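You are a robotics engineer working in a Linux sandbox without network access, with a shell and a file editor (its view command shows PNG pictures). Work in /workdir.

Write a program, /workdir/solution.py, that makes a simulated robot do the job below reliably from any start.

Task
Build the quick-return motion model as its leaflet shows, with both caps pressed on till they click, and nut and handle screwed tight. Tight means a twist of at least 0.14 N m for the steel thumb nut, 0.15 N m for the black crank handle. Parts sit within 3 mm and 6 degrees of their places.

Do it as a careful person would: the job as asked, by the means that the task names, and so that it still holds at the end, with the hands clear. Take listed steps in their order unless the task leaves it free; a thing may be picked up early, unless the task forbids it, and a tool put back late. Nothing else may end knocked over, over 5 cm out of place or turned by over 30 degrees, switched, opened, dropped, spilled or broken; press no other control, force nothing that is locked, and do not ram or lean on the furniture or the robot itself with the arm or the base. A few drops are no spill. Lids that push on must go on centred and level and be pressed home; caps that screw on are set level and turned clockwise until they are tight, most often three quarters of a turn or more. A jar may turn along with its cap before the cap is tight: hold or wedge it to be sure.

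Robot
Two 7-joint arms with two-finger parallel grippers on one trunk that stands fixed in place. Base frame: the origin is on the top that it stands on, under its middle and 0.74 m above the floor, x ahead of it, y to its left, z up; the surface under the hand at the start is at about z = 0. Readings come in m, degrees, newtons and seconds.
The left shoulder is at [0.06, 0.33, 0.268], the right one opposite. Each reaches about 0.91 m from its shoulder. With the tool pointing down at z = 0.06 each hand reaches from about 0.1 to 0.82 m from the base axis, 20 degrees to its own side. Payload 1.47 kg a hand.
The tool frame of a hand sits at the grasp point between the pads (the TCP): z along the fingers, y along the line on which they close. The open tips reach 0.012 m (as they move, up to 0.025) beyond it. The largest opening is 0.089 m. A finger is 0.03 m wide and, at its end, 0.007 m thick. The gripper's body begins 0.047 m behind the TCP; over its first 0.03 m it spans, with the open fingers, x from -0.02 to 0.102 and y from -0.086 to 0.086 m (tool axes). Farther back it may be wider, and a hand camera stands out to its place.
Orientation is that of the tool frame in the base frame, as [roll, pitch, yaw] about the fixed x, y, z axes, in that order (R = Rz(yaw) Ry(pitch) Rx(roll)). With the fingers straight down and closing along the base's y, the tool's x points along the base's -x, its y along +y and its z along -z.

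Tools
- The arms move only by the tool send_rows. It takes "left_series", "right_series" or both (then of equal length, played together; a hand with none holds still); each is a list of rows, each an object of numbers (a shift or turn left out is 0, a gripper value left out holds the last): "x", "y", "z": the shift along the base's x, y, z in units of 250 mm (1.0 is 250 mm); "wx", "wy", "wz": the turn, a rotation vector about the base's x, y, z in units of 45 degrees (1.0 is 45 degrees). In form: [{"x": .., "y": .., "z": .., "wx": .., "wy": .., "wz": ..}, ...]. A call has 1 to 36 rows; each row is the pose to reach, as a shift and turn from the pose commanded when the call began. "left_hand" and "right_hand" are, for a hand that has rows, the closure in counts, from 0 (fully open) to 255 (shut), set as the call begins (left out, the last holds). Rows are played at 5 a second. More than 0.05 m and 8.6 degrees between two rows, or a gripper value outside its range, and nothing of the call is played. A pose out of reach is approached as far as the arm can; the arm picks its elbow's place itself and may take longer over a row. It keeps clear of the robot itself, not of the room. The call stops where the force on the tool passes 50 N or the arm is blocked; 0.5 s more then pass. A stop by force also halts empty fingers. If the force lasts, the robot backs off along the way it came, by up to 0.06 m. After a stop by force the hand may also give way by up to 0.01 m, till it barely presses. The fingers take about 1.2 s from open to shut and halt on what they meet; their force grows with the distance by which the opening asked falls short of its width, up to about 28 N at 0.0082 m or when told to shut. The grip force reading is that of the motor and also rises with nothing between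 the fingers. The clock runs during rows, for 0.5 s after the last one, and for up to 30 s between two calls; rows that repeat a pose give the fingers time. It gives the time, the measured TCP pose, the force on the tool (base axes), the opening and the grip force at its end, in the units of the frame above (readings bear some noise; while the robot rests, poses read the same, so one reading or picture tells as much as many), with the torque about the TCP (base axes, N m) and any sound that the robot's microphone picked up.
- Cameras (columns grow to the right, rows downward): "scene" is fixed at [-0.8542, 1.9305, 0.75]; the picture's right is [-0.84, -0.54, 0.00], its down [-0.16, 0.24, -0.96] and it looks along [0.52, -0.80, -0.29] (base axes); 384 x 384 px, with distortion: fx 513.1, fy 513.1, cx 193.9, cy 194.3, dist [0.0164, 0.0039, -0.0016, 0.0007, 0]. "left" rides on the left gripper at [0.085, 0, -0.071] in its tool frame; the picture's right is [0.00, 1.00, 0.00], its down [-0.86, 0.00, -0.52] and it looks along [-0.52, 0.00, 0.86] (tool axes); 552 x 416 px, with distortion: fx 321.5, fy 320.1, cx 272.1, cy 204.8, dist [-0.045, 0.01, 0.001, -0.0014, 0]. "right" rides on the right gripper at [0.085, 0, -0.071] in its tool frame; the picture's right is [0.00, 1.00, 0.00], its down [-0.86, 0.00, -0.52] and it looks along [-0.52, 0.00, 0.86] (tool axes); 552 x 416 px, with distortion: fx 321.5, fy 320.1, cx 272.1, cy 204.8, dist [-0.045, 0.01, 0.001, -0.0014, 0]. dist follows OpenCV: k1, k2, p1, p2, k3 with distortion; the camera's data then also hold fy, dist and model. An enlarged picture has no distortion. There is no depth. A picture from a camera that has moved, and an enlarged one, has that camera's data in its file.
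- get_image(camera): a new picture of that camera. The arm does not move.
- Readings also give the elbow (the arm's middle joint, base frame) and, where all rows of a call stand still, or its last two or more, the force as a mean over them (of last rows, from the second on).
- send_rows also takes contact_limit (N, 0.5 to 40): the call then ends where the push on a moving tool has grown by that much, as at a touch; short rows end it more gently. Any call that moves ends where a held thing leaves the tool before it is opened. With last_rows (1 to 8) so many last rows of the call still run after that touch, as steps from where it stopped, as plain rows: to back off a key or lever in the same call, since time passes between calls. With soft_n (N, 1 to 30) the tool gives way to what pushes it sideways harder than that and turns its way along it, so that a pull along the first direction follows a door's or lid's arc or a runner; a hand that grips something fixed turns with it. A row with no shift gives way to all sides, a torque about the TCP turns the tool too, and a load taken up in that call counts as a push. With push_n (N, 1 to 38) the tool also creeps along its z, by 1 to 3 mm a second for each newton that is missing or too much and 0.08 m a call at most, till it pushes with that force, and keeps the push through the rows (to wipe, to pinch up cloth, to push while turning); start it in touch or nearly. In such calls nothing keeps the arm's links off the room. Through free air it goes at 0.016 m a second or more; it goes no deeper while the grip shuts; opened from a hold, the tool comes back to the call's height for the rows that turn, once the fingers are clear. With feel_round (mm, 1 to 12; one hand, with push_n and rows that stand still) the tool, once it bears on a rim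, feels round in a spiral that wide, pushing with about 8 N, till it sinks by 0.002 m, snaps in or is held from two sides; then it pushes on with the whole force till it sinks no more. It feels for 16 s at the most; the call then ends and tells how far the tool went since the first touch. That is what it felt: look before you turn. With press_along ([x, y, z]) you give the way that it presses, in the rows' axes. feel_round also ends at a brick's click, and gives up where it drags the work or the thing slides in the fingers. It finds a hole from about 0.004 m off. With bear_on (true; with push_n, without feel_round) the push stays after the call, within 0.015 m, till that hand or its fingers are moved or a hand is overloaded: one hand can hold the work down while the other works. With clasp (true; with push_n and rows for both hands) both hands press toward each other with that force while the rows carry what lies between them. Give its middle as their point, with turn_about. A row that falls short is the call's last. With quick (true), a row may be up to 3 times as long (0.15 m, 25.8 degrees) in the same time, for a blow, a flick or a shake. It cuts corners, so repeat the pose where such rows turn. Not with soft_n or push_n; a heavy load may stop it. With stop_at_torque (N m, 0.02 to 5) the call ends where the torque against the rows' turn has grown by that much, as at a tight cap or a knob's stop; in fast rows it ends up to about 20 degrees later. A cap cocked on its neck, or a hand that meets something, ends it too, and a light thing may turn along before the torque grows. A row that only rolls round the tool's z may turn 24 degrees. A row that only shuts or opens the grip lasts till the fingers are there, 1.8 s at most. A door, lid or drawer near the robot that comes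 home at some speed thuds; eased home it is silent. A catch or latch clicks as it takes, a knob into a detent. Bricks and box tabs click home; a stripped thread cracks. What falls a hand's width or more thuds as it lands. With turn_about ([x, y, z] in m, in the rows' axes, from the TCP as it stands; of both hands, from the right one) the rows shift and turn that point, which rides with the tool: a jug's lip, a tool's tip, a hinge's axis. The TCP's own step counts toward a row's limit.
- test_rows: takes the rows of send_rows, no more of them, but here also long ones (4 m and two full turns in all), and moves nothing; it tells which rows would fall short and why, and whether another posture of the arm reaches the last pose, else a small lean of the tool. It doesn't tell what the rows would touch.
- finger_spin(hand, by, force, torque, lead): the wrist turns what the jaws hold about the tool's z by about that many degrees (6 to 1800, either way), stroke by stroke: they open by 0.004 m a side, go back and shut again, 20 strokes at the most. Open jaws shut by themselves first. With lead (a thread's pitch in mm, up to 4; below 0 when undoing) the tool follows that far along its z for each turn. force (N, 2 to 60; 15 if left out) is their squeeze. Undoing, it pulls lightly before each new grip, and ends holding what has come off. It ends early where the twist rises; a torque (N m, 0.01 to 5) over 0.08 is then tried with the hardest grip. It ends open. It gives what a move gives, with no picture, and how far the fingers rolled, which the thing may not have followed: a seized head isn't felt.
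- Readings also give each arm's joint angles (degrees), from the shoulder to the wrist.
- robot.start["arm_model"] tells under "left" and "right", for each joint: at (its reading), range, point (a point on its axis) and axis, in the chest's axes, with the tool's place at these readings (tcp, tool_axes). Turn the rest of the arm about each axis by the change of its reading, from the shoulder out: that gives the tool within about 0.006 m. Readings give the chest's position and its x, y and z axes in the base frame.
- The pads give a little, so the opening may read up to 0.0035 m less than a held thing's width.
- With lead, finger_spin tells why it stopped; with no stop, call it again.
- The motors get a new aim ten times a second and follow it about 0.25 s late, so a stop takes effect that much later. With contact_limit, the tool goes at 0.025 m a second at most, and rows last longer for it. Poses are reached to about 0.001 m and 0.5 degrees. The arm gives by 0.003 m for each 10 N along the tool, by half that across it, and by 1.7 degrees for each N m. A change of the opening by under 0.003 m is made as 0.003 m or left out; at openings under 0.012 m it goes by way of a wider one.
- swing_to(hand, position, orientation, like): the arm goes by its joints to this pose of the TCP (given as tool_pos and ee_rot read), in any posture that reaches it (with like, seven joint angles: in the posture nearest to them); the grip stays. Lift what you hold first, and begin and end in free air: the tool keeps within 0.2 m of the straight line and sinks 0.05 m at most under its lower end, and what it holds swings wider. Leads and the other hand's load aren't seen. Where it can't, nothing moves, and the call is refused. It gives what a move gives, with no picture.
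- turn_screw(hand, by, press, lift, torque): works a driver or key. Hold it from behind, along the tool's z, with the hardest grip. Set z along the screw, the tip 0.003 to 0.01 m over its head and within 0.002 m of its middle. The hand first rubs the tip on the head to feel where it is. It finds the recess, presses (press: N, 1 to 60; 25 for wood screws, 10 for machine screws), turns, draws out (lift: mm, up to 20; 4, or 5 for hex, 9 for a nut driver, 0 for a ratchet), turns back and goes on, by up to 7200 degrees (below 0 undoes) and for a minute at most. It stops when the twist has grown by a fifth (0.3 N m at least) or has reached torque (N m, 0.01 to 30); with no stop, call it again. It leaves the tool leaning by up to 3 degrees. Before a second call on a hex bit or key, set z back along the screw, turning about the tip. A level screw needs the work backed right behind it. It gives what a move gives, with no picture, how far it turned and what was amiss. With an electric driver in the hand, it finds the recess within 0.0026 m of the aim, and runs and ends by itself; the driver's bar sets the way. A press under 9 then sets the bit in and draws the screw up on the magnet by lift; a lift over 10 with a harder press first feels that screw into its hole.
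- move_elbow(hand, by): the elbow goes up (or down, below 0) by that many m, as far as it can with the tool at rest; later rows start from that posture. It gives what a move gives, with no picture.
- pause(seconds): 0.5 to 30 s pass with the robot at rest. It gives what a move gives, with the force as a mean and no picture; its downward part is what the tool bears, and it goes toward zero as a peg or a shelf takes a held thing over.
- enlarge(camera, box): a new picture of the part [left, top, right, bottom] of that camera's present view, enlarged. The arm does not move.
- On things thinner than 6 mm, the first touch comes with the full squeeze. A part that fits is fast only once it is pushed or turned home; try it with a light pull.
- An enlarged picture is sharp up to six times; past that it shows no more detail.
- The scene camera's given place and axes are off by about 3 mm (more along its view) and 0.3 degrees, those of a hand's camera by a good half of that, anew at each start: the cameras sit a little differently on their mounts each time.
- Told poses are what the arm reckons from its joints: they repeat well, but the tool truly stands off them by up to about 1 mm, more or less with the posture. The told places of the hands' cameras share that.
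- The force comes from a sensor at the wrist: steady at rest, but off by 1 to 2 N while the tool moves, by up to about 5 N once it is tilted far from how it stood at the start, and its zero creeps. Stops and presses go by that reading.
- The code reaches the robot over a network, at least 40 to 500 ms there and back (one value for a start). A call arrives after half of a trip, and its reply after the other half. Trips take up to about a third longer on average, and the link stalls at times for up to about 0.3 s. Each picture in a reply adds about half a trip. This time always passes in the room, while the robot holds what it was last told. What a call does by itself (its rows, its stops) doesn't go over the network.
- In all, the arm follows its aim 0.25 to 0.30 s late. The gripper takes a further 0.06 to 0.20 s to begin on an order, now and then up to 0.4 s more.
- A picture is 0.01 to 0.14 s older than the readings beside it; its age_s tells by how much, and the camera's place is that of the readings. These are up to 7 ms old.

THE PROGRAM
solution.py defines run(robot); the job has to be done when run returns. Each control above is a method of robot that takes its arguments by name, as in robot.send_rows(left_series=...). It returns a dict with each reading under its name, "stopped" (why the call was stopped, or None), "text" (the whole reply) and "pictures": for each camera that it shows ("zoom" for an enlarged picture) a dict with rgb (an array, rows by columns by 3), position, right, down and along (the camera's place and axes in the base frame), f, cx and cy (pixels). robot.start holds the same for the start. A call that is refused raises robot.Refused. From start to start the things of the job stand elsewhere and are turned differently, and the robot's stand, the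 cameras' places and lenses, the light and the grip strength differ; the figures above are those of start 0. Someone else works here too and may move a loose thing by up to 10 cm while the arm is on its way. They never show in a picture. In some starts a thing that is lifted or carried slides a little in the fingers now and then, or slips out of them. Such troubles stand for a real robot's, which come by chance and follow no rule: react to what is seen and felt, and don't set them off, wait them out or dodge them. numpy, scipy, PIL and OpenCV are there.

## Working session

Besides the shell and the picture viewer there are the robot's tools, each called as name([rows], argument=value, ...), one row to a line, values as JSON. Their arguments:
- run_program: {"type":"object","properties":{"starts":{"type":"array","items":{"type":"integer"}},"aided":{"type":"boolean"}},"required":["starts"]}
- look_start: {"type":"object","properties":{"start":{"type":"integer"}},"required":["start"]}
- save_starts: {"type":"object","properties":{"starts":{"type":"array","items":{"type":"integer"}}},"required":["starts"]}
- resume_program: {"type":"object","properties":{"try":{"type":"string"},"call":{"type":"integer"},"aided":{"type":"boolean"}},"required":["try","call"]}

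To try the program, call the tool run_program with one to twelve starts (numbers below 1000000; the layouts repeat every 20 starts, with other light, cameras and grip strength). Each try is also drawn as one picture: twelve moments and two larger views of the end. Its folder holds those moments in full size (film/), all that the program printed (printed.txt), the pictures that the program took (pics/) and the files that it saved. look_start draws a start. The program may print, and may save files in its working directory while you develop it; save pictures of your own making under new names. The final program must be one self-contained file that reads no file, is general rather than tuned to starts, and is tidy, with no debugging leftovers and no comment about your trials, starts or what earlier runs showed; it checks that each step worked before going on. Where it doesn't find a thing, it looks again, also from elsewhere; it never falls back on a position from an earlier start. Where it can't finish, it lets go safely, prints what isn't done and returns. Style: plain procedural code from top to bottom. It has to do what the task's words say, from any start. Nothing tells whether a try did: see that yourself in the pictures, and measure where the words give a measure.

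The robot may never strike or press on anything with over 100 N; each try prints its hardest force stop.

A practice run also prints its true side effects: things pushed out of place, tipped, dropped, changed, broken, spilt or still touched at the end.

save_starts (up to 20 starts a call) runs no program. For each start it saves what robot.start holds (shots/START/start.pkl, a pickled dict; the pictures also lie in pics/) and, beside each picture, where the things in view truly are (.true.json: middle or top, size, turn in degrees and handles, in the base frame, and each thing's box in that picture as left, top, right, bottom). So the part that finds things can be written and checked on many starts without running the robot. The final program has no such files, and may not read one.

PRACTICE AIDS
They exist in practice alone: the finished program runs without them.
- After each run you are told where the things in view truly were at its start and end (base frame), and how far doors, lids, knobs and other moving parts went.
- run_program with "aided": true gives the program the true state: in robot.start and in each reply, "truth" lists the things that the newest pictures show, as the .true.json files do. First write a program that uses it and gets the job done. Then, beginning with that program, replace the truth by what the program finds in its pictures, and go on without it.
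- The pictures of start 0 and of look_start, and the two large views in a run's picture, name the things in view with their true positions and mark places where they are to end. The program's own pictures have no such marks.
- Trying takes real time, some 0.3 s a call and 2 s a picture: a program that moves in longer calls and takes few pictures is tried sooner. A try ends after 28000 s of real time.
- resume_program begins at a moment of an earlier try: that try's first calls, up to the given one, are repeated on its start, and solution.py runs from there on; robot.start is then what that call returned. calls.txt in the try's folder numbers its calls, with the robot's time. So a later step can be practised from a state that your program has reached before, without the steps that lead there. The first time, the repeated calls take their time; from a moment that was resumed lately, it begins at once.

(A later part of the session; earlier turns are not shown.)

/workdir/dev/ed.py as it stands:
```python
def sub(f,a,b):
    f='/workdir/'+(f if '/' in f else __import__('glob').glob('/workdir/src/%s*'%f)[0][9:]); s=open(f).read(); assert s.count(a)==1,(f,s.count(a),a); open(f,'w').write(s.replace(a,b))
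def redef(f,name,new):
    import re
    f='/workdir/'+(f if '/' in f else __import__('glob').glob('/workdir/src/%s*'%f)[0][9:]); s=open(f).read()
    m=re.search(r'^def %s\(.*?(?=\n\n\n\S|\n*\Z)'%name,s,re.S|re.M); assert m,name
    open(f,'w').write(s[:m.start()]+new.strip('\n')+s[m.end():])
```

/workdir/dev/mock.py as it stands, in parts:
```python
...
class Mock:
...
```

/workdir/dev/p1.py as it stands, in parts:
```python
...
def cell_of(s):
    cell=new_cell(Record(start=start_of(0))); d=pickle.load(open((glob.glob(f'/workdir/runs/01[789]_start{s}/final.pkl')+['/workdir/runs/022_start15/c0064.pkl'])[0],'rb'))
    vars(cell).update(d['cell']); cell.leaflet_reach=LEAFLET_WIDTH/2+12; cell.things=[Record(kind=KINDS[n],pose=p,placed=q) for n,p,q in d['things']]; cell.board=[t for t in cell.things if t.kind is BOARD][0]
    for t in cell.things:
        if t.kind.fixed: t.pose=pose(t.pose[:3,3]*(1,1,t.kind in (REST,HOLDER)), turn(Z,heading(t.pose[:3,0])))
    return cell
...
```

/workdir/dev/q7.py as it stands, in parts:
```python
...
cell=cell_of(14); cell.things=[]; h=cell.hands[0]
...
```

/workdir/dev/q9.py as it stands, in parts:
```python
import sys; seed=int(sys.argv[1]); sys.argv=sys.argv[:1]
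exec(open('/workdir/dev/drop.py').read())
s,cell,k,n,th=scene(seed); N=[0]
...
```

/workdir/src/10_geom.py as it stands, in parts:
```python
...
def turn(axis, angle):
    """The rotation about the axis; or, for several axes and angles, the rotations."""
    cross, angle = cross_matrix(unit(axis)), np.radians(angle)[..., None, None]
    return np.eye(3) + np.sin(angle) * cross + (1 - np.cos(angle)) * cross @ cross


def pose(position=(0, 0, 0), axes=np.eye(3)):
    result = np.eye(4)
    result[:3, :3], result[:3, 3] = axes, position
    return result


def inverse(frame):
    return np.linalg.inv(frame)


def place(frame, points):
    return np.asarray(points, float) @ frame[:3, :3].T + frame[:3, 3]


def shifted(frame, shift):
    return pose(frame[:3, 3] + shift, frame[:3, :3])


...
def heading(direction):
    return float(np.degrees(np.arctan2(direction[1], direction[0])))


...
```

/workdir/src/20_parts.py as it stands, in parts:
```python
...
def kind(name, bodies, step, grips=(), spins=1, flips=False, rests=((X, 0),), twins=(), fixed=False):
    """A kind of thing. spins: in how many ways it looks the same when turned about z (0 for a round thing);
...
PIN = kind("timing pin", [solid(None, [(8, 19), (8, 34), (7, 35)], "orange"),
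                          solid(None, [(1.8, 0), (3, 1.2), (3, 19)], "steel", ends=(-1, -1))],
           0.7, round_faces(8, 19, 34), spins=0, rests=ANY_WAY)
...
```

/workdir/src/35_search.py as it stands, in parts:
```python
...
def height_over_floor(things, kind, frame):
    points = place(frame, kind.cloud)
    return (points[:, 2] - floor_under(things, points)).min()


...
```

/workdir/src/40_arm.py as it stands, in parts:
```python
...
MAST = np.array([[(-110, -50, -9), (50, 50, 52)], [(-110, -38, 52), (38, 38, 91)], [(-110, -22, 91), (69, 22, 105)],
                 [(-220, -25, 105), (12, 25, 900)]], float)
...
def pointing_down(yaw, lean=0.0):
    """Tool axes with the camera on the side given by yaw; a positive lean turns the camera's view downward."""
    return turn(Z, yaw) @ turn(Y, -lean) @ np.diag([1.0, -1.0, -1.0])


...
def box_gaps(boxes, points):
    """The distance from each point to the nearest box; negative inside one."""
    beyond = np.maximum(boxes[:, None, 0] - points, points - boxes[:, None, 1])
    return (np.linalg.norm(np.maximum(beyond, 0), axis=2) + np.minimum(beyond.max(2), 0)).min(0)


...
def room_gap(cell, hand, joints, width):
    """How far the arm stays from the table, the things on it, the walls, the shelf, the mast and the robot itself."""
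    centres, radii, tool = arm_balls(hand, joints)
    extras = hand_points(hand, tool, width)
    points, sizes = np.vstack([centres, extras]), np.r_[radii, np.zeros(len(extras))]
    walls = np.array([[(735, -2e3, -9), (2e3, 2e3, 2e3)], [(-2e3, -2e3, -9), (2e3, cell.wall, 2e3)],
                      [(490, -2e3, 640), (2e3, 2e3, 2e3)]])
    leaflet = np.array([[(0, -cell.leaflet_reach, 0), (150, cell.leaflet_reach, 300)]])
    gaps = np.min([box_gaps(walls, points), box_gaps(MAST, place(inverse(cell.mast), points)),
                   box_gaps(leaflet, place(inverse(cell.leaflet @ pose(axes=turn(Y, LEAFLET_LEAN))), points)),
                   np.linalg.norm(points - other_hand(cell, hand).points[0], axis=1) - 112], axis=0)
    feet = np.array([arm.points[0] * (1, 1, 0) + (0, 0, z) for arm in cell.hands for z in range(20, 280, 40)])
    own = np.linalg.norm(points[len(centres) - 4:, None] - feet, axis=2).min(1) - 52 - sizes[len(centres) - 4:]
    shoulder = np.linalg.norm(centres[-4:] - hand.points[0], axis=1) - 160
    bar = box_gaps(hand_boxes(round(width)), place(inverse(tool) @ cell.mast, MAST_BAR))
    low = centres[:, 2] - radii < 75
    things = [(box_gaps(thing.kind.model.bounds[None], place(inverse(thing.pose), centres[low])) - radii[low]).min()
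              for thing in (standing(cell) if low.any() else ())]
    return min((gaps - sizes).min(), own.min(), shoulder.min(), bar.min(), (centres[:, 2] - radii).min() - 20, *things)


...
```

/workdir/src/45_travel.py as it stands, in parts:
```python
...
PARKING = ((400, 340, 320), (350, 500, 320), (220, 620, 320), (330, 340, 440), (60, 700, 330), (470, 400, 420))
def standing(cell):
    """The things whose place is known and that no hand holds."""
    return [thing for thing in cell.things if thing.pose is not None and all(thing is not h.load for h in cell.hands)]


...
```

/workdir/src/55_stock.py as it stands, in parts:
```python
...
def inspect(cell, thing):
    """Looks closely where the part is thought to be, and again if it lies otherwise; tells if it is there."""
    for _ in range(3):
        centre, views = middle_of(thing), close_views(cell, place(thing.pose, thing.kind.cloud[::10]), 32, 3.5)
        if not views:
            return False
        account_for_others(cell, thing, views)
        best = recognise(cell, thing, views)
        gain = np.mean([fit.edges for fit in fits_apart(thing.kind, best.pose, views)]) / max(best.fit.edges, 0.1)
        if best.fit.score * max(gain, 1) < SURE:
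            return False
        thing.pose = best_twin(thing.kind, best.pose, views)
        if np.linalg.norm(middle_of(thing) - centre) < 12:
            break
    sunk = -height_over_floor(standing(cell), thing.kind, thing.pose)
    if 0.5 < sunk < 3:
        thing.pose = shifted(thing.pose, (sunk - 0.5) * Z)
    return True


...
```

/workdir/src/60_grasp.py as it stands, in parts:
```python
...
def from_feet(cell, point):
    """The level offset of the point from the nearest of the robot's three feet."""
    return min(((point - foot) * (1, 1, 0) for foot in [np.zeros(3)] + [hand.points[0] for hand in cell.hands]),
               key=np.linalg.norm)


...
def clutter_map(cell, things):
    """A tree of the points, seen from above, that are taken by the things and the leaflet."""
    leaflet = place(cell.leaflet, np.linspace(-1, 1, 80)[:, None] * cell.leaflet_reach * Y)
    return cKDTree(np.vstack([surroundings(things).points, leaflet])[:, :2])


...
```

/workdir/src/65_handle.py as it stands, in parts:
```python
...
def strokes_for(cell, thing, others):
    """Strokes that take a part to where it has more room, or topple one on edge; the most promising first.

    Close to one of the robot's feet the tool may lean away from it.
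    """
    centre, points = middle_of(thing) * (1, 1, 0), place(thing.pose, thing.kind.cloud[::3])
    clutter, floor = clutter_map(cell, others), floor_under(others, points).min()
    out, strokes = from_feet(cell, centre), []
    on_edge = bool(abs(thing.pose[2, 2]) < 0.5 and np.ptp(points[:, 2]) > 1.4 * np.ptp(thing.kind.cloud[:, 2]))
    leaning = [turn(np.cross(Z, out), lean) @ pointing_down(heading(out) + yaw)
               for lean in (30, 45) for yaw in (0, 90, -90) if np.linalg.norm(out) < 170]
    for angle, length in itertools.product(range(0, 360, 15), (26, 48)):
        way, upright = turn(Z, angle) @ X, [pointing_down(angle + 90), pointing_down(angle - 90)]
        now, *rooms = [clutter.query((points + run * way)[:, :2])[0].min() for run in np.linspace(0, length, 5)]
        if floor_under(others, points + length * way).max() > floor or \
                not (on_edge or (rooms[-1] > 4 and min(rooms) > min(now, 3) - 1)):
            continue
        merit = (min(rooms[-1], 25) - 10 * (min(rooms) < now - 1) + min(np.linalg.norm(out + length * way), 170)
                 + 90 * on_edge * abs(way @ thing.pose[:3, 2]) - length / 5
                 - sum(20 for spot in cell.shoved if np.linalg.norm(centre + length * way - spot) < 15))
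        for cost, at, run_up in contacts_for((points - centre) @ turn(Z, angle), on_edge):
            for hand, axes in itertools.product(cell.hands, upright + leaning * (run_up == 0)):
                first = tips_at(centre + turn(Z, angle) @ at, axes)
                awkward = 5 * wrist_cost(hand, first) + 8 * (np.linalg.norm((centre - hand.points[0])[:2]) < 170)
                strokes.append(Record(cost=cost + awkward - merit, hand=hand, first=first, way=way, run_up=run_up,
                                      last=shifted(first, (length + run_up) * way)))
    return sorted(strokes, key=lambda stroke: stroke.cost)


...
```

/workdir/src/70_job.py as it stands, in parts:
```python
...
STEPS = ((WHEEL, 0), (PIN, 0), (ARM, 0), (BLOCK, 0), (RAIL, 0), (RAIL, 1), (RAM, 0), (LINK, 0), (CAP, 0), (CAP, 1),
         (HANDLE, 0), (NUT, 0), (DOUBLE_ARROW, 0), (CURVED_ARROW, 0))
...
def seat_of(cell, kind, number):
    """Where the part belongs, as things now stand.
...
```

View /workdir/v/a.png

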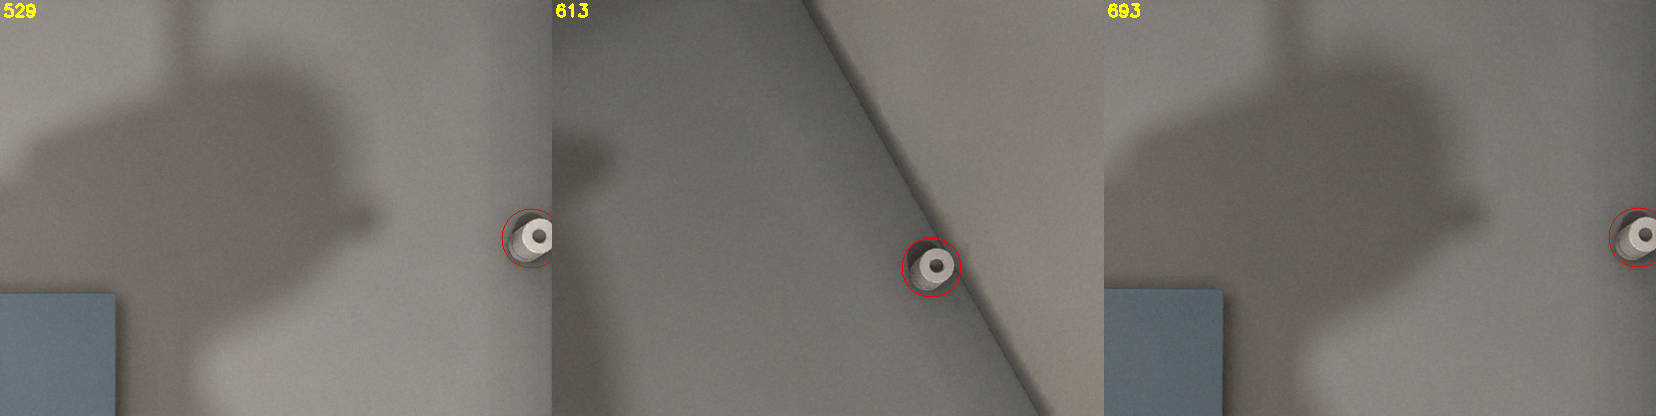

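```bash
cd /workdir; awk '{printf "%s%s", ($4=="enlarge"?"e":" "$1":"substr($4,1,2)"("sprintf("%.1f",$2-t)")"), ""; t=$2}' runs/074_start190/calls.txt | sed 's/:sw/w/g; s/:se/r/g' | fold -w 230 | tail -22; sed -n 1,153p src/20_parts.py | grep -n -A12 "^CAP\|^NUT\|^HANDLE\|^PIN" | head -60
```

```text
 1w(4.0) 2w(1.9)eeeeee 9w(5.1)eeeeee 16w(3.0)eeeeee 23w(3.3) 24w(2.2)eeeeee 31w(12.2)eeeeee 38w(3.0)eeeeee 45w(2.7)eeeeee 52w(3.6)eeeeee 59w(3.3)eeeeee 66w(34.1)ee 69w(3.1)ee 72w(6.1) 73w(3.4)e 75r(2.1) 76w(1.1) 77r(2.9) 78r(2.1) 
79r(1.7) 80r(2.7) 81r(1.9)e 83w(3.1)e 85w(1.5)e 87w(1.8)e 89w(1.8) 90r(5.5) 91r(1.5) 92r(2.1) 93r(2.0) 94w(1.4)e 96w(1.6)e 98w(3.0)e 100w(2.2)e 102w(6.3)e 104r(2.5) 105w(1.1) 106r(2.9) 107r(2.3) 108r(1.7) 109r(2.6) 110r(1.9)e 112w
(3.3) 113w(2.4)e 115w(1.7)e 117w(2.5)e 119w(1.5) 120r(5.9) 121r(1.3) 122r(1.8) 123r(1.9) 124w(1.4)e 126w(1.7)e 128w(3.3)eeee 133w(2.4)eeee 138w(6.6)ee 141r(2.0) 142w(1.1) 143r(2.8) 144r(2.4) 145r(1.6) 146r(2.7) 147r(1.9)ee 150w(3.
2)ee 153w(7.0) 154w(2.1)ee 157w(2.0)ee 160w(1.7) 161r(6.1) 162r(1.8) 163r(1.9) 164r(2.0) 165w(1.5)eee 169w(1.8)eee 173w(3.9)e 175w(2.4)e 177w(6.6)e 179r(2.0) 180w(1.1) 181r(2.9) 182r(2.0) 183r(1.7) 184r(2.7) 185r(1.9)e 187w(2.4) 1
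88w(2.6) 189w(1.2) 190w(1.3) 191w(1.3) 192w(1.3) 193r(2.8) 194r(2.5) 195r(1.5) 196r(1.5) 197r(1.7) 198r(1.9) 199w(3.1) 200w(2.3)e 202w(2.3)e 204w(5.0)e 206r(1.9) 207w(1.1) 208r(2.9) 209r(2.3) 210r(1.7) 211r(2.7) 212r(1.8)e 214w(3.
0)e 216w(1.7)e 218w(2.4)e 220w(1.7) 221r(5.4) 222r(2.8) 223r(2.9) 224r(3.1) 225r(3.9) 226r(1.9) 227r(3.3) 228r(1.8) 229r(1.9) 230r(2.1) 231w(1.4)e 233w(1.8)e 235w(3.6)ee 238w(4.0)ee 241w(8.3)ee 244r(2.3) 245w(1.1) 246r(2.8) 247r(2
.1) 248r(1.7) 249r(2.7) 250r(1.9)ee 253w(3.4)ee 256w(1.5)ee 259w(1.8)ee 262w(1.7) 263r(4.8) 264r(1.3) 265r(1.9) 266r(2.1) 267w(1.3)ee 270w(1.6)ee 273w(3.8)ee 276w(2.3)ee 279w(5.2)ee 282r(2.2) 283w(1.1) 284r(2.9) 285r(2.0) 286r(1.7
) 287r(2.7) 288r(1.8)ee 291w(2.9)ee 294w(1.6)ee 297w(1.7)ee 300w(1.6) 301r(5.1) 302r(1.3) 303r(1.9) 304r(1.9) 305w(1.3)ee 308w(1.5)ee 311w(3.6)e 313w(3.9)e 315w(6.7)e 317r(2.0) 318w(1.1) 319r(2.9) 320r(2.0) 321r(2.4) 322r(2.7) 323
r(1.9)e 325w(3.6)e 327w(1.5)e 329w(1.9)e 331w(1.6) 332r(4.7) 333r(1.2) 334r(1.9) 335r(1.9) 336w(1.3)e 338w(1.5)e 340w(4.0)ee 343w(2.2)ee 346w(4.1)e 348r(2.4) 349w(1.1) 350r(2.8) 351r(2.3) 352r(1.7) 353r(2.7) 354r(1.8)e 356w(4.2)e 
358r(2.6) 359w(1.1) 360r(1.9) 361r(3.7) 362r(2.2) 363r(2.3) 364w(2.7)ee 367w(1.6)ee 370w(2.5)e 372w(1.6) 373r(2.9) 374w(1.1) 375r(2.1) 376w(1.2) 377r(2.9) 378r(1.5) 379r(1.9) 380r(2.0) 381w(1.2) 382r(1.8) 383r(1.9) 384w(1.8) 385w(
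1.5) 386w(4.0) 387w(1.3)e 389w(1.6)ee 392w(3.7)e 394w(2.9)e 396w(3.9)e 398r(2.1) 399w(1.1) 400r(2.8) 401r(2.3) 402r(1.7) 403r(2.7) 404r(1.8)e 406w(3.0)e 408r(2.6) 409w(1.1) 410r(1.9) 411r(3.7) 412r(2.3) 413r(2.3) 414r(2.3) 415r(2.
3) 416r(2.2) 417r(2.3) 418w(2.0)e 420w(1.6)e 422w(2.2)e 424w(1.5) 425r(3.7) 426r(1.3) 427r(2.1) 428r(1.5) 429w(1.1) 430r(3.3) 431r(2.3) 432r(2.3) 433r(2.3) 434r(2.2) 435w(1.1) 436r(1.9) 437r(1.9) 438w(1.2) 439r(1.9) 440r(1.8) 441w
(2.0) 442w(1.9) 443w(3.9) 444w(2.1) 445w(1.9)e 447w(2.1)e 449w(5.8)e 451r(2.1) 452w(1.1) 453r(2.8) 454r(2.3) 455r(1.5) 456r(2.7) 457r(1.9)e 459w(2.9)e 461w(1.5)e 463w(2.2)e 465w(1.5) 466r(4.0) 467r(1.5) 468r(2.0) 469r(1.5) 470w(1.
1) 471r(3.3) 472r(2.3) 473r(2.3) 474r(2.3) 475r(2.3) 476w(1.1) 477r(1.8) 478r(1.9) 479w(2.5)e 481w(2.5)e 483w(3.8)e 485r(2.1) 486w(1.1) 487r(2.9) 488r(2.1) 489r(1.6) 490r(2.7) 491r(1.9)e 493w(2.9)e 495w(2.3)e 497w(2.5)e 499w(1.5) 
500r(3.9) 501:fi(65.1) 502:fi(23.7) 503r(1.5) 504r(2.6) 505r(1.9) 506w(1.4)e 508w(1.7)e 510w(2.5)e 512w(2.2)e 514w(4.9) 515w(2.4)e 517r(2.1) 518w(1.1) 519r(3.1) 520r(2.3) 521r(1.6) 522r(2.7) 523r(2.7)e 525w(3.0)e 527w(2.2)e 529w(1
.9)e 531w(1.7) 532r(2.6) 533:fi(63.8) 534:fi(60.9) 535:fi(15.6) 536r(1.7) 537r(1.9) 538r(1.9) 539w(1.4)e 541w(2.5)e 543w(5.4)e 545r(2.1) 546w(1.1) 547r(2.9) 548r(2.3) 549r(1.7) 550:fi(14.5) 551r(1.3) 552r(1.9) 553r(1.9) 554w(1.3)e
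 556w(1.6)e 558w(4.2)ee 561w(3.0)ee 564w(4.5)ee 567r(2.2) 568w(1.1) 569r(2.9) 570r(2.3) 571r(1.6) 572r(2.7) 573r(1.9)ee 576w(2.9)e 578w(1.9)e 580w(1.7)ee 583w(1.6) 584r(2.5) 585r(2.9) 586r(2.2) 587r(2.0) 588r(1.9) 589w(1.5)ee 592w
(2.3)ee 595w(4.4)ee 598w(2.2)ee 601w(5.8)e 603r(2.3) 604w(1.2) 605r(2.9) 606r(2.1) 607r(1.6) 608r(2.7) 609r(1.9)e 611w(3.0)e 613w(2.4)e 615r(6.6)e 617r(2.5) 618r(3.8) 619r(1.5) 620r(1.9) 621r(1.8) 622w(1.5)e 624w(1.8)e 626w(2.8) 6
27w(2.7)107:PIN = kind("timing pin", [solid(None, [(8, 19), (8, 34), (7, 35)], "orange"),
108-                          solid(None, [(1.8, 0), (3, 1.2), (3, 19)], "steel", ends=(-1, -1))],
109-           0.7, round_faces(8, 19, 34), spins=0, rests=ANY_WAY)
110-ARM = kind("slotted arm", arm_bodies(), 1.5,
111-           [faces(35, 28, 0, 8, (x, 0), cost=cost) for x, cost in ((100, 0), (84, 0.1), (116, 0.2))]
112-           + [faces(20, 28, 0, 8, (x, 0), cost=cost) for x, cost in ((38, 0.6), (162, 0.9))],
113-           rests=EITHER_FACE, twins=[(Z, 180, 0), (Z, 180, 4.6), (Z, 180, -4.6), (Z, 0, 4.6), (Z, 0, -4.6)])
114-BLOCK = kind("slide block", block_bodies(), 0.7,
115-             [faces(20, 19, 1.5, 8.5, angle=a) for a in (0, 90)] + [top_and_bottom(10, 18, 18)],
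116-             spins=4, flips=True, rests=FACE_OR_SIDE)
117-RAIL = kind("guide rail", [solid(rectangle(128, 12, 1), bevelled(0, 14, 0.5), "steel"),
118-                           *[bore(3.2, 0, 14, (x, 0), 0.5) for x in (-48, 48)]],
119-            1.0, [faces(12, 28, 0, 14, (x, 0), cost=abs(x) / 40) for x in (0, -18, 18, -36, 36)]
--
130:CAP = kind("push cap", [solid(None, [(7.5, 0), (8, 0.5), (8, 11.5), (6.5, 13)], "white"),
131-                        solid(None, [(3.7, 0), (3.1, 0.6), (3.1, 9)], None, ends=(-1, -1), hole=True)],
132-           0.7, round_faces(8, 0.5, 11.5) + [top_and_bottom(13, 12, 12)], spins=0, rests=ANY_WAY, twins=[(X, 180, 0)])
133:NUT = kind("thumb nut", [solid(None, bevelled(3, 13, 0.3, 10.7), "steel"),
134-                         solid(None, [(7, 0), (7.5, 0.5), (7.5, 3)], "steel", ends=(-1, -1)),
135-                         bore(3.3, 0, 13, bevel=0.7)],
136-           0.7, round_faces(10.7, 3, 13) + [top_and_bottom(13, 13, 13)], spins=0, rests=ANY_WAY, twins=[(X, 180, 0)])
137:HANDLE = kind("crank handle", [solid(None, [(12.6, 0), (12.9, 0.3), (12.9, 10.8), (12.4, 11.1), (12.4, 19), (9.4, 22)],
138-                                     "black"),
139-                               solid(None, [(3.9, 0), (3.3, 0.6), (3.3, 12)], None, ends=(-1, -1), hole=True)],
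140-              0.7, round_faces(12.9, 0.5, 19) + [top_and_bottom(22, 17, 17)], spins=0, rests=ANY_WAY,
141-              twins=[(X, 180, 0)])
142-DOUBLE_ARROW = kind("double arrow", double_arrow_bodies(), 1.0,
143-                    [faces(13, 28, 0, 12, (x, 0), cost=abs(x) / 30) for x in (0, -8, 8, -14, 14)]
144-                    + [faces(13, 10, 0, 12, (x, 0), cost=1.5) for x in (-21, -17, 17, 21)]
145-                    + [top_and_bottom(12, 28, 13, (x, 0)) for x in (0, -18, 18)], spins=2, flips=True,
146-                    rests=FACE_OR_SIDE)
147-CURVED_ARROW = kind("curved arrow", curved_arrow_bodies(), 1.0,
148-                    [faces(14.6, 28, 0, 12, polar(63.2, a), a + 90, abs(a + 100) / 40) for a in range(-120, -85, 5)]
149-                    + [top_and_bottom(12, 28, 12, polar(63.2, a), a + 90) for a in (-115, -100, -85)],
```

```bash
cd /workdir; cat dev/lib.py dev/mocklib.py dev/drop.py | head -170; cat dev/ed.py
```

```text
import glob,pickle,json,sys,time
for f in sorted(glob.glob('/workdir/src/*.py')): exec(compile(open(f).read(),f,'exec'))
def start_of(s): return pickle.load(open(f'/workdir/shots/{s}/start.pkl','rb'))
def truth_of(s):
    seen={}
    for c in ['scene','left','right']:
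        for t in json.load(open(f'/workdir/shots/{s%20}/pics/000_{c}.true.json'))['things']: seen[(t['name'],tuple(t['centre']))]=t
    return list(seen.values())
np.set_printoptions(precision=2,suppress=True,linewidth=200)
def draw(view,items,k=1,others=(),im=None):
    if im is None: im=cv2.resize(np.clip(view.rgb[:,:,::-1],0,255).astype(np.uint8),None,fx=k,fy=k,interpolation=cv2.INTER_CUBIC)
    for model,T in items:
        idx,out=edges_in_view(model,T,view,others,most=3000)
        px=(project(view,place(T,model.edge[idx]))[0]+0.5)*k-0.5
        for p,o in zip(px,out): cv2.circle(im,(int(round(p[0]*16)),int(round(p[1]*16))),12,(0,0,255) if o else (0,255,0),-1,cv2.LINE_AA,4)
    return im
def sheet(ims,cols=2,out='/workdir/v/a.png',k=1):
    H=max(i.shape[0] for i in ims); W=max(i.shape[1] for i in ims)
    ims=[cv2.copyMakeBorder(i,0,H-i.shape[0],0,W-i.shape[1],0) for i in ims]
    while len(ims)%cols: ims=ims+[np.zeros_like(ims[0])]
    im=np.vstack([np.hstack(ims[i:i+cols]) for i in range(0,len(ims),cols)])
    cv2.imwrite(out,cv2.resize(im,None,fx=k,fy=k,interpolation=cv2.INTER_AREA))
def bundle(make,p,obs,free,reaches,K,sig=0.1,quiet=False):
    """obs: [views,T,T0]; K 6x6 prior stiffness"""
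    p0=dict(p)
    for reach in reaches:
        m=make(p); D=[]; key=lambda m: np.c_[m.edge,4*m.face_a,4*m.face_b]
        for k in free:
            q=dict(p); q[k]+=0.05; m2=make(q); d,i=cKDTree(key(m2)).query(key(m))
            dd=m2.edge[i]-m.edge; dd-=m2.tangent[i]*(dd*m2.tangent[i]).sum(1,keepdims=True); dd/=0.05
            dd[np.linalg.norm(dd,axis=1)>2.2]=0; D.append(dd)
        D=np.array(D).reshape(len(free),len(m.edge),3); n=len(free); N=n+6*len(obs); H=np.zeros((N,N)); g=np.zeros(N); blocks=[]
        for j,(vs,T,T0) in enumerate(obs):
            c=place(T,m.centre); s=n+6*j; cols=np.r_[:n,s:s+6]
            for v in vs:
                idx,out=edges_in_view(m,T,v,most=3000)
                if len(idx)<5: continue
                r=match_edges(m,T,v,idx,reach)
                blocks.append((cols,np.c_[np.einsum('kmi,mi->mk',D[:,idx]@T[:3,:3].T,r.direction),r.direction,np.cross(r.points-c,r.direction)],r.miss,r.clear*np.minimum(r.length,1)))
            H[s:s+6,s:s+6]+=K; g[s:s+6]+=K@np.r_[place(T0,m.centre)-c,Rotation.from_matrix(T0[:3,:3]@T[:3,:3].T).as_rotvec()]
        for i,k in enumerate(free): H[i,i]+=sig; g[i]+=sig*(p0[k]-p[k])
        st=np.zeros(N)
        for so in (.6,.35,.25):
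            A=H.copy(); b=g.copy()
            for cols,J,ms,ws in blocks:
                w=ws/(1+((ms-J@st[cols])/(so*reach))**2)**2; A[np.ix_(cols,cols)]+=J.T*w@J; b[cols]+=J.T*w@ms
            st=np.linalg.solve(A,b)
        for i,k in enumerate(free): p[k]+=st[i]
        for j,o in enumerate(obs):
            s=st[n+6*j:][:6]; o[1]=shifted(turned_about(o[1],place(o[1],m.centre),Rotation.from_rotvec(s[3:]).as_matrix()),s[:3])
    print(' '.join(f'{k}={p[k]:.2f}' for k in free))
    return make(p)
def survey_of(s):
    d=pickle.load(open(f'/workdir/data/survey{s}.pkl','rb')); M=pickle.load(open('/workdir/data/mounts.pkl','rb')); st=start_of(0)
    cell=Record(hands=[new_hand(n,st) for n in ('left','right')]); take_readings(cell,st); vs=[]
    for h in cell.hands: h.tool=pose((0,0,-5000))
    for v in d['views']:
        h=cell.hands[v['hand']=='right']; rgb=v['rgb'].astype(np.float32); h.tool=v['tool']; h.mount=M[s,h.name]
        w=make_view(rgb,camera_of(h,h.tool),v['focal'],v['centre'],cv2.erode((rgb.sum(2)>3).astype(np.uint8),np.ones((13,13)),borderValue=0))
        h.width=OPEN; w.distance=420; blank_out_robot(cell,h,w); h.tool=pose((0,0,-5000)); w.hand=h.name; w.y=v['y']; vs.append(w)
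    return vs,d['truth']
NAMES={'motion board':BOARD,'parts board':TRAY,'blue crank wheel':WHEEL,'orange timing pin':PIN,'yellow slotted arm':ARM,'brass slide block':BLOCK,'guide rail':RAIL,'green ram':RAM,'black link':LINK,'curved red arrow':CURVED_ARROW,'double red arrow':DOUBLE_ARROW,'white push cap':CAP,'steel thumb nut':NUT,'black crank handle':HANDLE}
def balanced(s):
    vs,ts=survey_of(s)
    for h in ('left','right'):
        px=np.vstack([v.rgb[::8,::8][v.free[::8,::8]>0] for v in vs if v.hand==h][:1])+5; w=px[:,0]/px[:,2]
        k=(w>np.percentile(w,45))&(w<np.percentile(w,90)); g=np.median(px[k]/px[k][:,1:2],0)/(1.02,1,0.97)
        for v in vs:
            if v.hand==h: v.rgb/=g.astype(np.float32)
    return vs,ts
def tilt(T): return angle_between(T[:3,2],Z)
KINDS={k.name:k for k in list(NAMES.values())+[REST,HOLDER]}
def kept(f):
    d=pickle.load(open(glob.glob(f)[0],'rb')); vs=[]
    for v in d['views']:
        w=make_view((cv2.imdecode(v['jpg'],1)/0.7).astype(np.float16),v['camera'],v['focal'],v['centre'],cv2.imdecode(v['free'],0)); w.distance=v['distance']; vs.append(w)
    d['views']=vs
    if 'state' in d:
        cell=new_cell(Record(start=start_of(0))); cell.things=[Record(kind=KINDS[n],pose=p,placed=q) for n,p,q in d['state']]; cell.board=[t for t in cell.things if t.kind is BOARD][0]; d['cell']=cell
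    return Record(**d)
def cell_at(f):
    d=pickle.load(open(glob.glob('/workdir/runs/'+f)[0],'rb')); cell=new_cell(Record(start=start_of(0))); vars(cell).update(d['cell'])
    cell.things=[Record(kind=KINDS[n],pose=p,placed=q) for n,p,q in d['things']]; cell.board=[t for t in cell.things if t.kind is BOARD][0]
    for h,v in zip(cell.hands,d['hands']): vars(h).update(v); h.shunned=[]
    return cell
# kinematic stand-in: no vision, no physics
__name__='x'; exec(open('/workdir/dev/p1.py').read())
import os
class Mock:
    class Refused(Exception): pass
    def __init__(s,cell): s.cell=cell; s.n=0; s.dist=0
    def swing_to(s,hand,position,orientation,like):
        h=s.cell.hands[hand=='right']; s.dist+=np.abs(np.array(like)-h.joints).max(); h.joints=np.array(like); h.tool=arm_chain(h,h.joints)[0]; s.n+=1; return dict(stopped=None)
def take_readings(cell,r):
    if 'left_tool_pos' in r:
        for h in cell.hands: h.joints=np.array(r[h.name+'_joint angles']); h.tool=arm_chain(h,h.joints)[0]; h.width=OPEN; h.force=np.zeros(3)
    return r
OUT=[]
def ik7(hand,goal):
    j=hand.joints.copy()
    for _ in range(60):
        tool,points,axes=arm_chain(hand,j); miss=np.append(goal[:3,3]-tool[:3,3],300*cv2.Rodrigues(goal[:3,:3]@tool[:3,:3].T)[0])
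        if np.linalg.norm(miss)<0.3: return j if (j>hand.limits[:,0]).all() and (j<hand.limits[:,1]).all() else None
        E=np.vstack([np.einsum("kij,kj->ik",cross_matrix(axes),tool[:3,3]-points),300*axes.T]); st=np.degrees(np.linalg.solve(E.T@E+60*np.eye(7),E.T@miss)); j=j+st/max(1,np.abs(st).max()/5)
def move(cell,hand,goal,step=30,width=None,rest=0,**o):
    q=ik7(hand,goal)
    if q is None: OUT.append('[NOIK %s]'%hand.joints.round())
    else:
        hand.joints=q; g=room_gap(cell,hand,q,hand.width); a=arms_gap(hand,q,other_hand(cell,hand),other_hand(cell,hand).joints)
        if g<0 or a<5: OUT.append('[gap %.0f %.0f %s %s l%.0f %s]'%(g,a,sys._getframe(1).f_code.co_name,goal[:3,3].round(),lean_of(goal),q.round()))
    hand.tool=goal
    if 'push_n' in o: cell.heard+='snap'; hand.force=Z*o['push_n']
    if width is not None: hand.width=width if width>0 else cell.want
    return dict(stopped=None,text='click')
def look(cell,hand,*a): return Record(camera=camera_of(hand,hand.tool))
def refine(model,frame,*a,**k): return frame
def support(*a): return Record(edges=1,score=1)
def inspect(cell,thing): return bool(close_views(cell,place(thing.pose,thing.kind.cloud[::10]),32,3.5)) or OUT.append('[NOVIEW]') or True
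def measure_load(cell,hand): pass
def screw_on(cell,hand,l): return True
def true_pose(cell,thing,frame,views): return frame,1
def wrap(name):
    def deco(w):
        f=globals()[name]; globals()[name]=lambda *a,**k:w(f,*a,**k)
    return deco
@wrap('grip')
def _(f,cell,thing,p):
    cell.want=p.width; OUT.append('%s%.1f'%(p.hand.name[0],p.cost)+('+%d'%round(p.opening-p.width) if p.opening-p.width<17 else '')+('p%.0f'%lean_of(p.frame) if lean_of(p.frame)>1 else '')); return f(cell,thing,p)
@wrap('travel')
def _(f,cell,hand,goal,*a):
    n=len(hand.shunned); r=f(cell,hand,goal,*a)
    if not r and len(hand.shunned)>n: 
        j=hand.shunned[n]; ws=list(routes(cell,hand,goal,j)); o=other_hand(cell,hand)
        OUT.append('[T%s %s]'%(hand.name[0],'noroute' if not ws else 'arm%.0f'%max(min(arms_gap(hand,q,o,o.joints) for q in postures_along(hand,w)) for w in ws))); cell.failed=(hand,goal)
    return r
@wrap('put_down')
def _(f,cell,hand):
    th=hand.load; r=f(cell,hand); OUT.append('lay' if r else '[NOLAY]')
    if r:
        t=tilt_of(th.pose); z=th.pose[:3,2]; w=Z if t<45 else -Z if t>135 else unit(z*(1,1,0)); th.pose=turned_about(th.pose,middle_of(th),turn_onto(z,w)); th.pose=shifted(th.pose,-Z*height_over_floor(standing(cell),th.kind,th.pose)); OUT.append('%.0f'%t)
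    return r
@wrap('shove')
def _(f,cell,th):
    a=middle_of(th); r=f(cell,th); OUT.append('shove %s %s'%(r,(middle_of(th)-a).round()))
    if r and tilt_of(th.pose)<50: th.pose=turned_about(th.pose,middle_of(th),turn_onto(th.pose[:3,2],Z)); th.pose=shifted(th.pose,-Z*height_over_floor(standing(cell),th.kind,th.pose))
    return r
for nm in ('hand_over','steady_arm','line_up','check_seated','press_on','adjust'):
    @wrap(nm)
    def _(f,*a,nm=nm):
        r=f(*a)
        if not r: OUT.append('[no %s]'%nm)
        return r
if os.environ.get('PM'):
    @wrap('seating_now')
    def _(f,cell,hand,seat):
        r=f(cell,hand,seat)
        if r is None:
            for a in hand.load.kind.alike:
                t=seat.pose@a@inverse(hand.in_hand)
                if lean_of(t)<40: print(hand.name,t[:3,3],heading(t[:3,0]),lean_of(t),[[None if q is None else round(room_gap(cell,hand,q,hand.grip_width+6)) for q in [posture(hand,t@pose((0,0,-b)),tw) for tw in (0,35,-35,70,-70)]] for b in (0,45)],len(hand.shunned),hand_gap(surroundings(standing(cell)),t,hand.grip_width+6))
        return r
# random drops in the kinematic mock: drop.py seed count [kind..]
import sys
src=open('/workdir/dev/mock.py').read(); exec(src[:src.index("for s in map(int,sys.argv[1:]):")])
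import signal
class Late(Exception): pass
def late(*a): raise Late
signal.signal(signal.SIGALRM,late)
def scene(seed):
    rng=np.random.default_rng(seed); s=int(rng.integers(20)); cell=cell_of(s); cell.robot=Mock(cell); cell.want=0; step=int(rng.integers(len(STEPS)))
def sub(f,a,b):
    f='/workdir/'+(f if '/' in f else __import__('glob').glob('/workdir/src/%s*'%f)[0][9:]); s=open(f).read(); assert s.count(a)==1,(f,s.count(a),a); open(f,'w').write(s.replace(a,b))
def redef(f,name,new):
    import re
    f='/workdir/'+(f if '/' in f else __import__('glob').glob('/workdir/src/%s*'%f)[0][9:]); s=open(f).read()
    m=re.search(r'^def %s\(.*?(?=\n\n\n\S|\n*\Z)'%name,s,re.S|re.M); assert m,name
    open(f,'w').write(s[:m.start()]+new.strip('\n')+s[m.end():])
```

```bash
cd /workdir; cat dev/drop.py | tail -n +8; cat dev/mock.py | tail -20; cat dev/p1.py | head -40; grep -n "from_feet\|parking_poses\|cell.wall" src/*.py; cat dev/conf.py
```

```text
def scene(seed):
    rng=np.random.default_rng(seed); s=int(rng.integers(20)); cell=cell_of(s); cell.robot=Mock(cell); cell.want=0; step=int(rng.integers(len(STEPS)))
    for k,n in STEPS[:step]:
        th=[t for t in cell.things if t.kind is k and not t.placed][0]; th.pose=seat_of(cell,k,n).pose; th.placed=True
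    k,n=STEPS[step]; th=[t for t in cell.things if t.kind is k and not t.placed][0]; seat=seat_of(cell,k,n); others=[o for o in standing(cell) if o is not th]; ar=surroundings(others)
    a,b=middle_of(th),seat.pose[:3,3]
    for _ in range(3000):
        p=a+(b-a)*rng.uniform(0,1)+rng.normal(0,45,3); rest=k.rests[rng.integers(len(k.rests))] if rng.uniform()<0.7 else k.rests[0]
        if k is PIN: rest=turn(X,90)
        R=turn(Z,rng.uniform(0,360))@rest; T=pose(p*(1,1,0)-R@k.model.centre,R); T=shifted(T,-Z*height_over_floor(others,k,T)); pts=place(T,k.cloud[::3]); fl=floor_under(others,pts)
        if on_table(cell,pts).all() and pts[:,0].min()>130 and np.ptp(fl)==0 and cKDTree(ar.points[ar.points[:,2]>fl[0]+0.5][:,:2]).query(pts[:,:2])[0].min()>1.5: th.pose=T; return s,cell,k,n,th
    return scene(seed+10**6)
if len(sys.argv)>2:
  seeds=range(int(sys.argv[1]),int(sys.argv[1])+int(sys.argv[2])) if sys.argv[1]!='x' else map(int,sys.argv[2:])
  for seed in seeds:
    s,cell,k,n,th=scene(seed); OUT.clear(); t=time.time(); at=middle_of(th).round(); tilt=tilt_of(th.pose); signal.alarm(120)
    try: r=fit_part(cell,k,n)
    except Late: r='LATE'
    signal.alarm(0); o=[]
    for x in OUT:
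        if x not in o[-4:]: o.append(x)
    print(seed,'ok' if r is True else 'FAIL %s'%r,'L%d'%s,k.name,'t%.0f'%tilt,at,'%.0fs'%(time.time()-t),' '.join(o)[:150],flush=True)
    def _(f,cell,hand,seat):
        r=f(cell,hand,seat)
        if r is None:
            for a in hand.load.kind.alike:
                t=seat.pose@a@inverse(hand.in_hand)
                if lean_of(t)<40: print(hand.name,t[:3,3],heading(t[:3,0]),lean_of(t),[[None if q is None else round(room_gap(cell,hand,q,hand.grip_width+6)) for q in [posture(hand,t@pose((0,0,-b)),tw) for tw in (0,35,-35,70,-70)]] for b in (0,45)],len(hand.shunned),hand_gap(surroundings(standing(cell)),t,hand.grip_width+6))
        return r
for s in map(int,sys.argv[1:]):
    cell=cell_of(s); cell.robot=Mock(cell); OUT.clear(); t=time.time()
    for k,n in STEPS:
        OUT.append('| '+k.name.split()[-1][:3]); t1=time.time()
        if not fit_part(cell,k,n):
            th=[t for t in cell.things if t.kind is k and not t.placed][0]; OUT.append('FAIL(%.0f at %s)'%(tilt_of(th.pose),middle_of(th).round())); th.pose=seat_of(cell,k,n).pose; th.placed=True
            for h in cell.hands: h.load=None; h.width=OPEN; h.bearing=False
        if os.environ.get("V"): print(" ".join(OUT[-30:])[-300:],flush=True)
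        if time.time()-t1>12: OUT.append('%.0fs'%(time.time()-t1))
    o=[]
    for x in OUT:
        if x not in o[-4:] or x[0]=='|': o.append(x)
    print(s%20,'%.0fs %d'%(time.time()-t,cell.robot.n),' '.join(o),flush=True)
exec(open('/workdir/dev/lib.py').read())
KINDS={k.name:k for k in list(NAMES.values())+[REST,HOLDER]}
def cell_of(s):
    cell=new_cell(Record(start=start_of(0))); d=pickle.load(open((glob.glob(f'/workdir/runs/01[789]_start{s}/final.pkl')+['/workdir/runs/022_start15/c0064.pkl'])[0],'rb'))
    vars(cell).update(d['cell']); cell.leaflet_reach=LEAFLET_WIDTH/2+12; cell.things=[Record(kind=KINDS[n],pose=p,placed=q) for n,p,q in d['things']]; cell.board=[t for t in cell.things if t.kind is BOARD][0]
    for t in cell.things:
        if t.kind.fixed: t.pose=pose(t.pose[:3,3]*(1,1,t.kind in (REST,HOLDER)), turn(Z,heading(t.pose[:3,0])))
    return cell
if __name__=='__main__':
  for s in map(int,sys.argv[1:]):
    cell=cell_of(s); out=[]
    for k,n in STEPS:
        th=[t for t in cell.things if t.kind is k and not t.placed][0]; seat=seat_of(cell,k,n); t=time.time(); p=plan_pick(cell,th,seat)
        if p is None: out.append('%s NONE(%.0f) %.0fs'%(k.name[-5:],tilt_of(th.pose),time.time()-t))
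        else:
            w=seating(p.hand,k,inverse(p.frame),p.width,seat,surroundings([o for o in cell.things if o is not th],seat.pose[:3,3]),reach_checker(cell))
            out.append('%s %s%.1f+%d p%.0f %s %.0fs'%(k.name[-5:],p.hand.name[0],p.cost,p.opening-p.width,lean_of(p.frame),'LAY(%.0f)'%tilt_of(th.pose) if w is None else 's%d'%w.short,time.time()-t))
        th.pose=seat.pose; th.placed=True
    print(s,' | '.join(out))
src/40_arm.py:142:    walls = np.array([[(735, -2e3, -9), (2e3, 2e3, 2e3)], [(-2e3, -2e3, -9), (2e3, cell.wall, 2e3)],
src/45_travel.py:114:def parking_poses(hand):
src/45_travel.py:147:    stops = [(goal, reach(cell, other, goal, other.width, margin=20)) for goal in parking_poses(other)]
src/55_stock.py:17:    cell.wall = min(cell.wall, (centres[:, 1] - radii).min() - 12)
src/55_stock.py:64:            & (points[:, 0] < 725) & (points[:, 1] > cell.wall) & (points[:, 1] < cell.middle + 750))
src/55_stock.py:105:    cell.wall = cell.middle - 630
src/60_grasp.py:63:def from_feet(cell, point):
src/60_grasp.py:75:        grain = 4 if helped or np.linalg.norm(from_feet(cell, tool[:3, 3])) < 200 else 25
src/60_grasp.py:127:    off_feet = [np.linalg.norm(from_feet(cell, point)) - 110 for point in points]
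src/65_handle.py:172:    out, strokes = from_feet(cell, centre), []
src/70_job.py:507:            for goal in parking_poses(hand):
```

```bash
cd /workdir; cp -r src bak/src17 2>/dev/null; python3 - <<'E'
exec(open('dev/ed.py').read())
sub('40','''    """How far the arm stays from the table, the things on it, the walls, the shelf, the mast and the robot itself."""
''','''    """How far the arm stays from the table, the things on it, the walls, the shelf, the mast and the robot itself.

    The finger tips may come right up to the side wall, for a part that has rolled there.
    """
''')
sub('40','''    gaps = np.min([box_gaps(walls, points), box_gaps(MAST, place(inverse(cell.mast), points)),
''','''    gaps = np.min([box_gaps(walls, points + 8 * Y * (points[:, 2:] < 40)),
                   box_gaps(MAST, place(inverse(cell.mast), points)),
''')
redef('45','parking_poses','''
def parking_poses(cell, hand):
    """Places for a hand to wait; with a load it first tries low over its parts board, where nothing falls far."""
    low = [(400, cell.middle * hand.outward + 290, 130)] * (hand.load is not None)
    return [pose((x, y * hand.outward, z), pointing_down(heading((x - 60, (y - 330) * hand.outward))))
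            for x, y, z in low + list(PARKING)]
''')
sub('45','parking_poses(other)','parking_poses(cell, other)')
sub('70','parking_poses(hand)','parking_poses(cell, hand)')
sub('55','''(points[:, 1] > cell.wall) & (points[:, 1] < cell.middle + 750))''','''(points[:, 1] > cell.middle - 690) & (points[:, 1] < cell.middle + 750))''')
sub('55','''        thing.pose = shifted(thing.pose, (sunk - 0.5) * Z)
    return True''','''        thing.pose = shifted(thing.pose, (sunk - 0.5) * Z)
    cell.wall = min(cell.wall, place(thing.pose, thing.kind.cloud)[:, 1].min())  # the wall can only be beyond the part
    return True''')
redef('60','from_feet','''
def from_fixtures(cell, point):
    """The level offset of the point from the nearest of the robot's three feet, or from as deep in the side wall."""
    fixtures = [np.zeros(3), np.array([point[0], cell.wall - 52, 0])] + [hand.points[0] for hand in cell.hands]
    return min(((point - fixture) * (1, 1, 0) for fixture in fixtures), key=np.linalg.norm)
''')
sub('60','from_feet(cell, tool','from_fixtures(cell, tool')
sub('60','''    off_feet = [np.linalg.norm(from_feet(cell, point)) - 110 for point in points]
    room = np.minimum(clutter_map(cell, others).query(points[:, :2])[0], off_feet) - (thing.kind.model.radius - 15)''',
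'''    aloof = [np.linalg.norm(from_fixtures(cell, point)) - 110 for point in points]
    room = np.minimum(clutter_map(cell, others).query(points[:, :2])[0], aloof) - (thing.kind.model.radius - 15)''')
sub('65','from_feet(cell, centre)','from_fixtures(cell, centre)')
sub('65',"Close to one of the robot's feet the tool may lean away from it.","Close to the wall or to one of the robot's feet the tool may lean away from it.")
E
cat > dev/dropw.py <<'E'
# parts at the right wall in the kinematic mock: dropw.py seed count
import sys
src=open('/workdir/dev/drop.py').read(); exec(src[:src.index("def scene(seed):")])
def scene(seed):
    rng=np.random.default_rng(seed); s=int(rng.integers(20)); cell=cell_of(s); cell.robot=Mock(cell); cell.want=0; step=int(rng.choice([1,3,8,8,9,9,10,11]))
    for k,n in STEPS[:step]:
        th=[t for t in cell.things if t.kind is k and not t.placed][0]; th.pose=seat_of(cell,k,n).pose; th.placed=True
    k,n=STEPS[step]; th=[t for t in cell.things if t.kind is k and not t.placed][0]; others=[o for o in standing(cell) if o is not th]
    for _ in range(100):
        p=np.array([rng.uniform(200,660),cell.middle-645,0]); rest=k.rests[rng.integers(len(k.rests))]
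        if k is PIN: rest=turn(X,90)
        R=turn(Z,rng.uniform(0,360))@rest; T=pose(p*(1,1,0)-R@k.model.centre,R); T=shifted(T,-Z*height_over_floor(others,k,T)); th.pose=T
        cell.wall=place(T,k.cloud)[:,1].min(); return s,cell,k,n,th
exec(src[src.index("if len(sys.argv)>2:"):])
E
(timeout 560 python3 dev/dropw.py 0 14 > /tmp/w0.txt 2>&1 &) ; timeout 560 python3 dev/dropw.py 100 14 > /tmp/w1.txt 2>&1; sleep 5; cat /tmp/w0.txt /tmp/w1.txt
```

```text
Traceback (most recent call last):
  File "/workdir/dev/dropw.py", line 14, in <module>
    exec(src[src.index("if len(sys.argv)>2:"):])
             ~~~~~~~~~^^^^^^^^^^^^^^^^^^^^^^^
ValueError: substring not found
Traceback (most recent call last):
  File "/workdir/dev/dropw.py", line 14, in <module>
    exec(src[src.index("if len(sys.argv)>2:"):])
             ~~~~~~~~~^^^^^^^^^^^^^^^^^^^^^^^
ValueError: substring not found
```

```bash
cd /workdir; sed -i 's/^src=open(.\/workdir\/dev\/drop.py.).read(); exec(src\[:src.index/dsrc=open("\/workdir\/dev\/drop.py").read(); exec(dsrc[:dsrc.index/; s/^exec(src\[src.index/exec(dsrc[dsrc.index/' dev/dropw.py
(OMP_NUM_THREADS=1 timeout 500 python3 dev/dropw.py 0 14 > /tmp/w0.txt 2>&1 &) ; OMP_NUM_THREADS=1 timeout 500 python3 dev/dropw.py 100 14 > /tmp/w1.txt 2>&1; sleep 20; cat /tmp/w0.txt /tmp/w1.txt
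```

```text
Traceback (most recent call last):
  File "/workdir/dev/dropw.py", line 14, in <module>
    exec(dsrc[dsrc.index("if len(sys.argv)>2:"):])
    ~~~~^^^^^^^^^^^^^^^^^^^^^^^^^^^^^^^^^^^^^^^^^^
  File "<string>", line 5, in <module>
  File "/workdir/src/70_job.py", line 484, in fit_part
    standstills += not next_move(cell, thing, number)
                       ~~~~~~~~~^^^^^^^^^^^^^^^^^^^^^
  File "/workdir/src/70_job.py", line 463, in next_move
    return fetch(cell, thing, seat)
  File "/workdir/src/70_job.py", line 436, in fetch
    return any(remedy(cell, thing) for remedy in ((shove, uncover) if len(cell.shoved) < 4 else (uncover, shove)))
  File "/workdir/src/70_job.py", line 436, in <genexpr>
    return any(remedy(cell, thing) for remedy in ((shove, uncover) if len(cell.shoved) < 4 else (uncover, shove)))
               ~~~~~~^^^^^^^^^^^^^
  File "<string>", line 41, in <lambda>
  File "<string>", line 62, in _
NameError: name 'turn_onto' is not defined
Traceback (most recent call last):
  File "/workdir/dev/dropw.py", line 14, in <module>
    exec(dsrc[dsrc.index("if len(sys.argv)>2:"):])
    ~~~~^^^^^^^^^^^^^^^^^^^^^^^^^^^^^^^^^^^^^^^^^^
  File "<string>", line 5, in <module>
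  File "/workdir/src/70_job.py", line 484, in fit_part
    standstills += not next_move(cell, thing, number)
                       ~~~~~~~~~^^^^^^^^^^^^^^^^^^^^^
  File "/workdir/src/70_job.py", line 463, in next_move
    return fetch(cell, thing, seat)
  File "/workdir/src/70_job.py", line 436, in fetch
    return any(remedy(cell, thing) for remedy in ((shove, uncover) if len(cell.shoved) < 4 else (uncover, shove)))
  File "/workdir/src/70_job.py", line 436, in <genexpr>
    return any(remedy(cell, thing) for remedy in ((shove, uncover) if len(cell.shoved) < 4 else (uncover, shove)))
               ~~~~~~^^^^^^^^^^^^^
  File "<string>", line 41, in <lambda>
  File "<string>", line 62, in _
NameError: name 'turn_onto' is not defined
```

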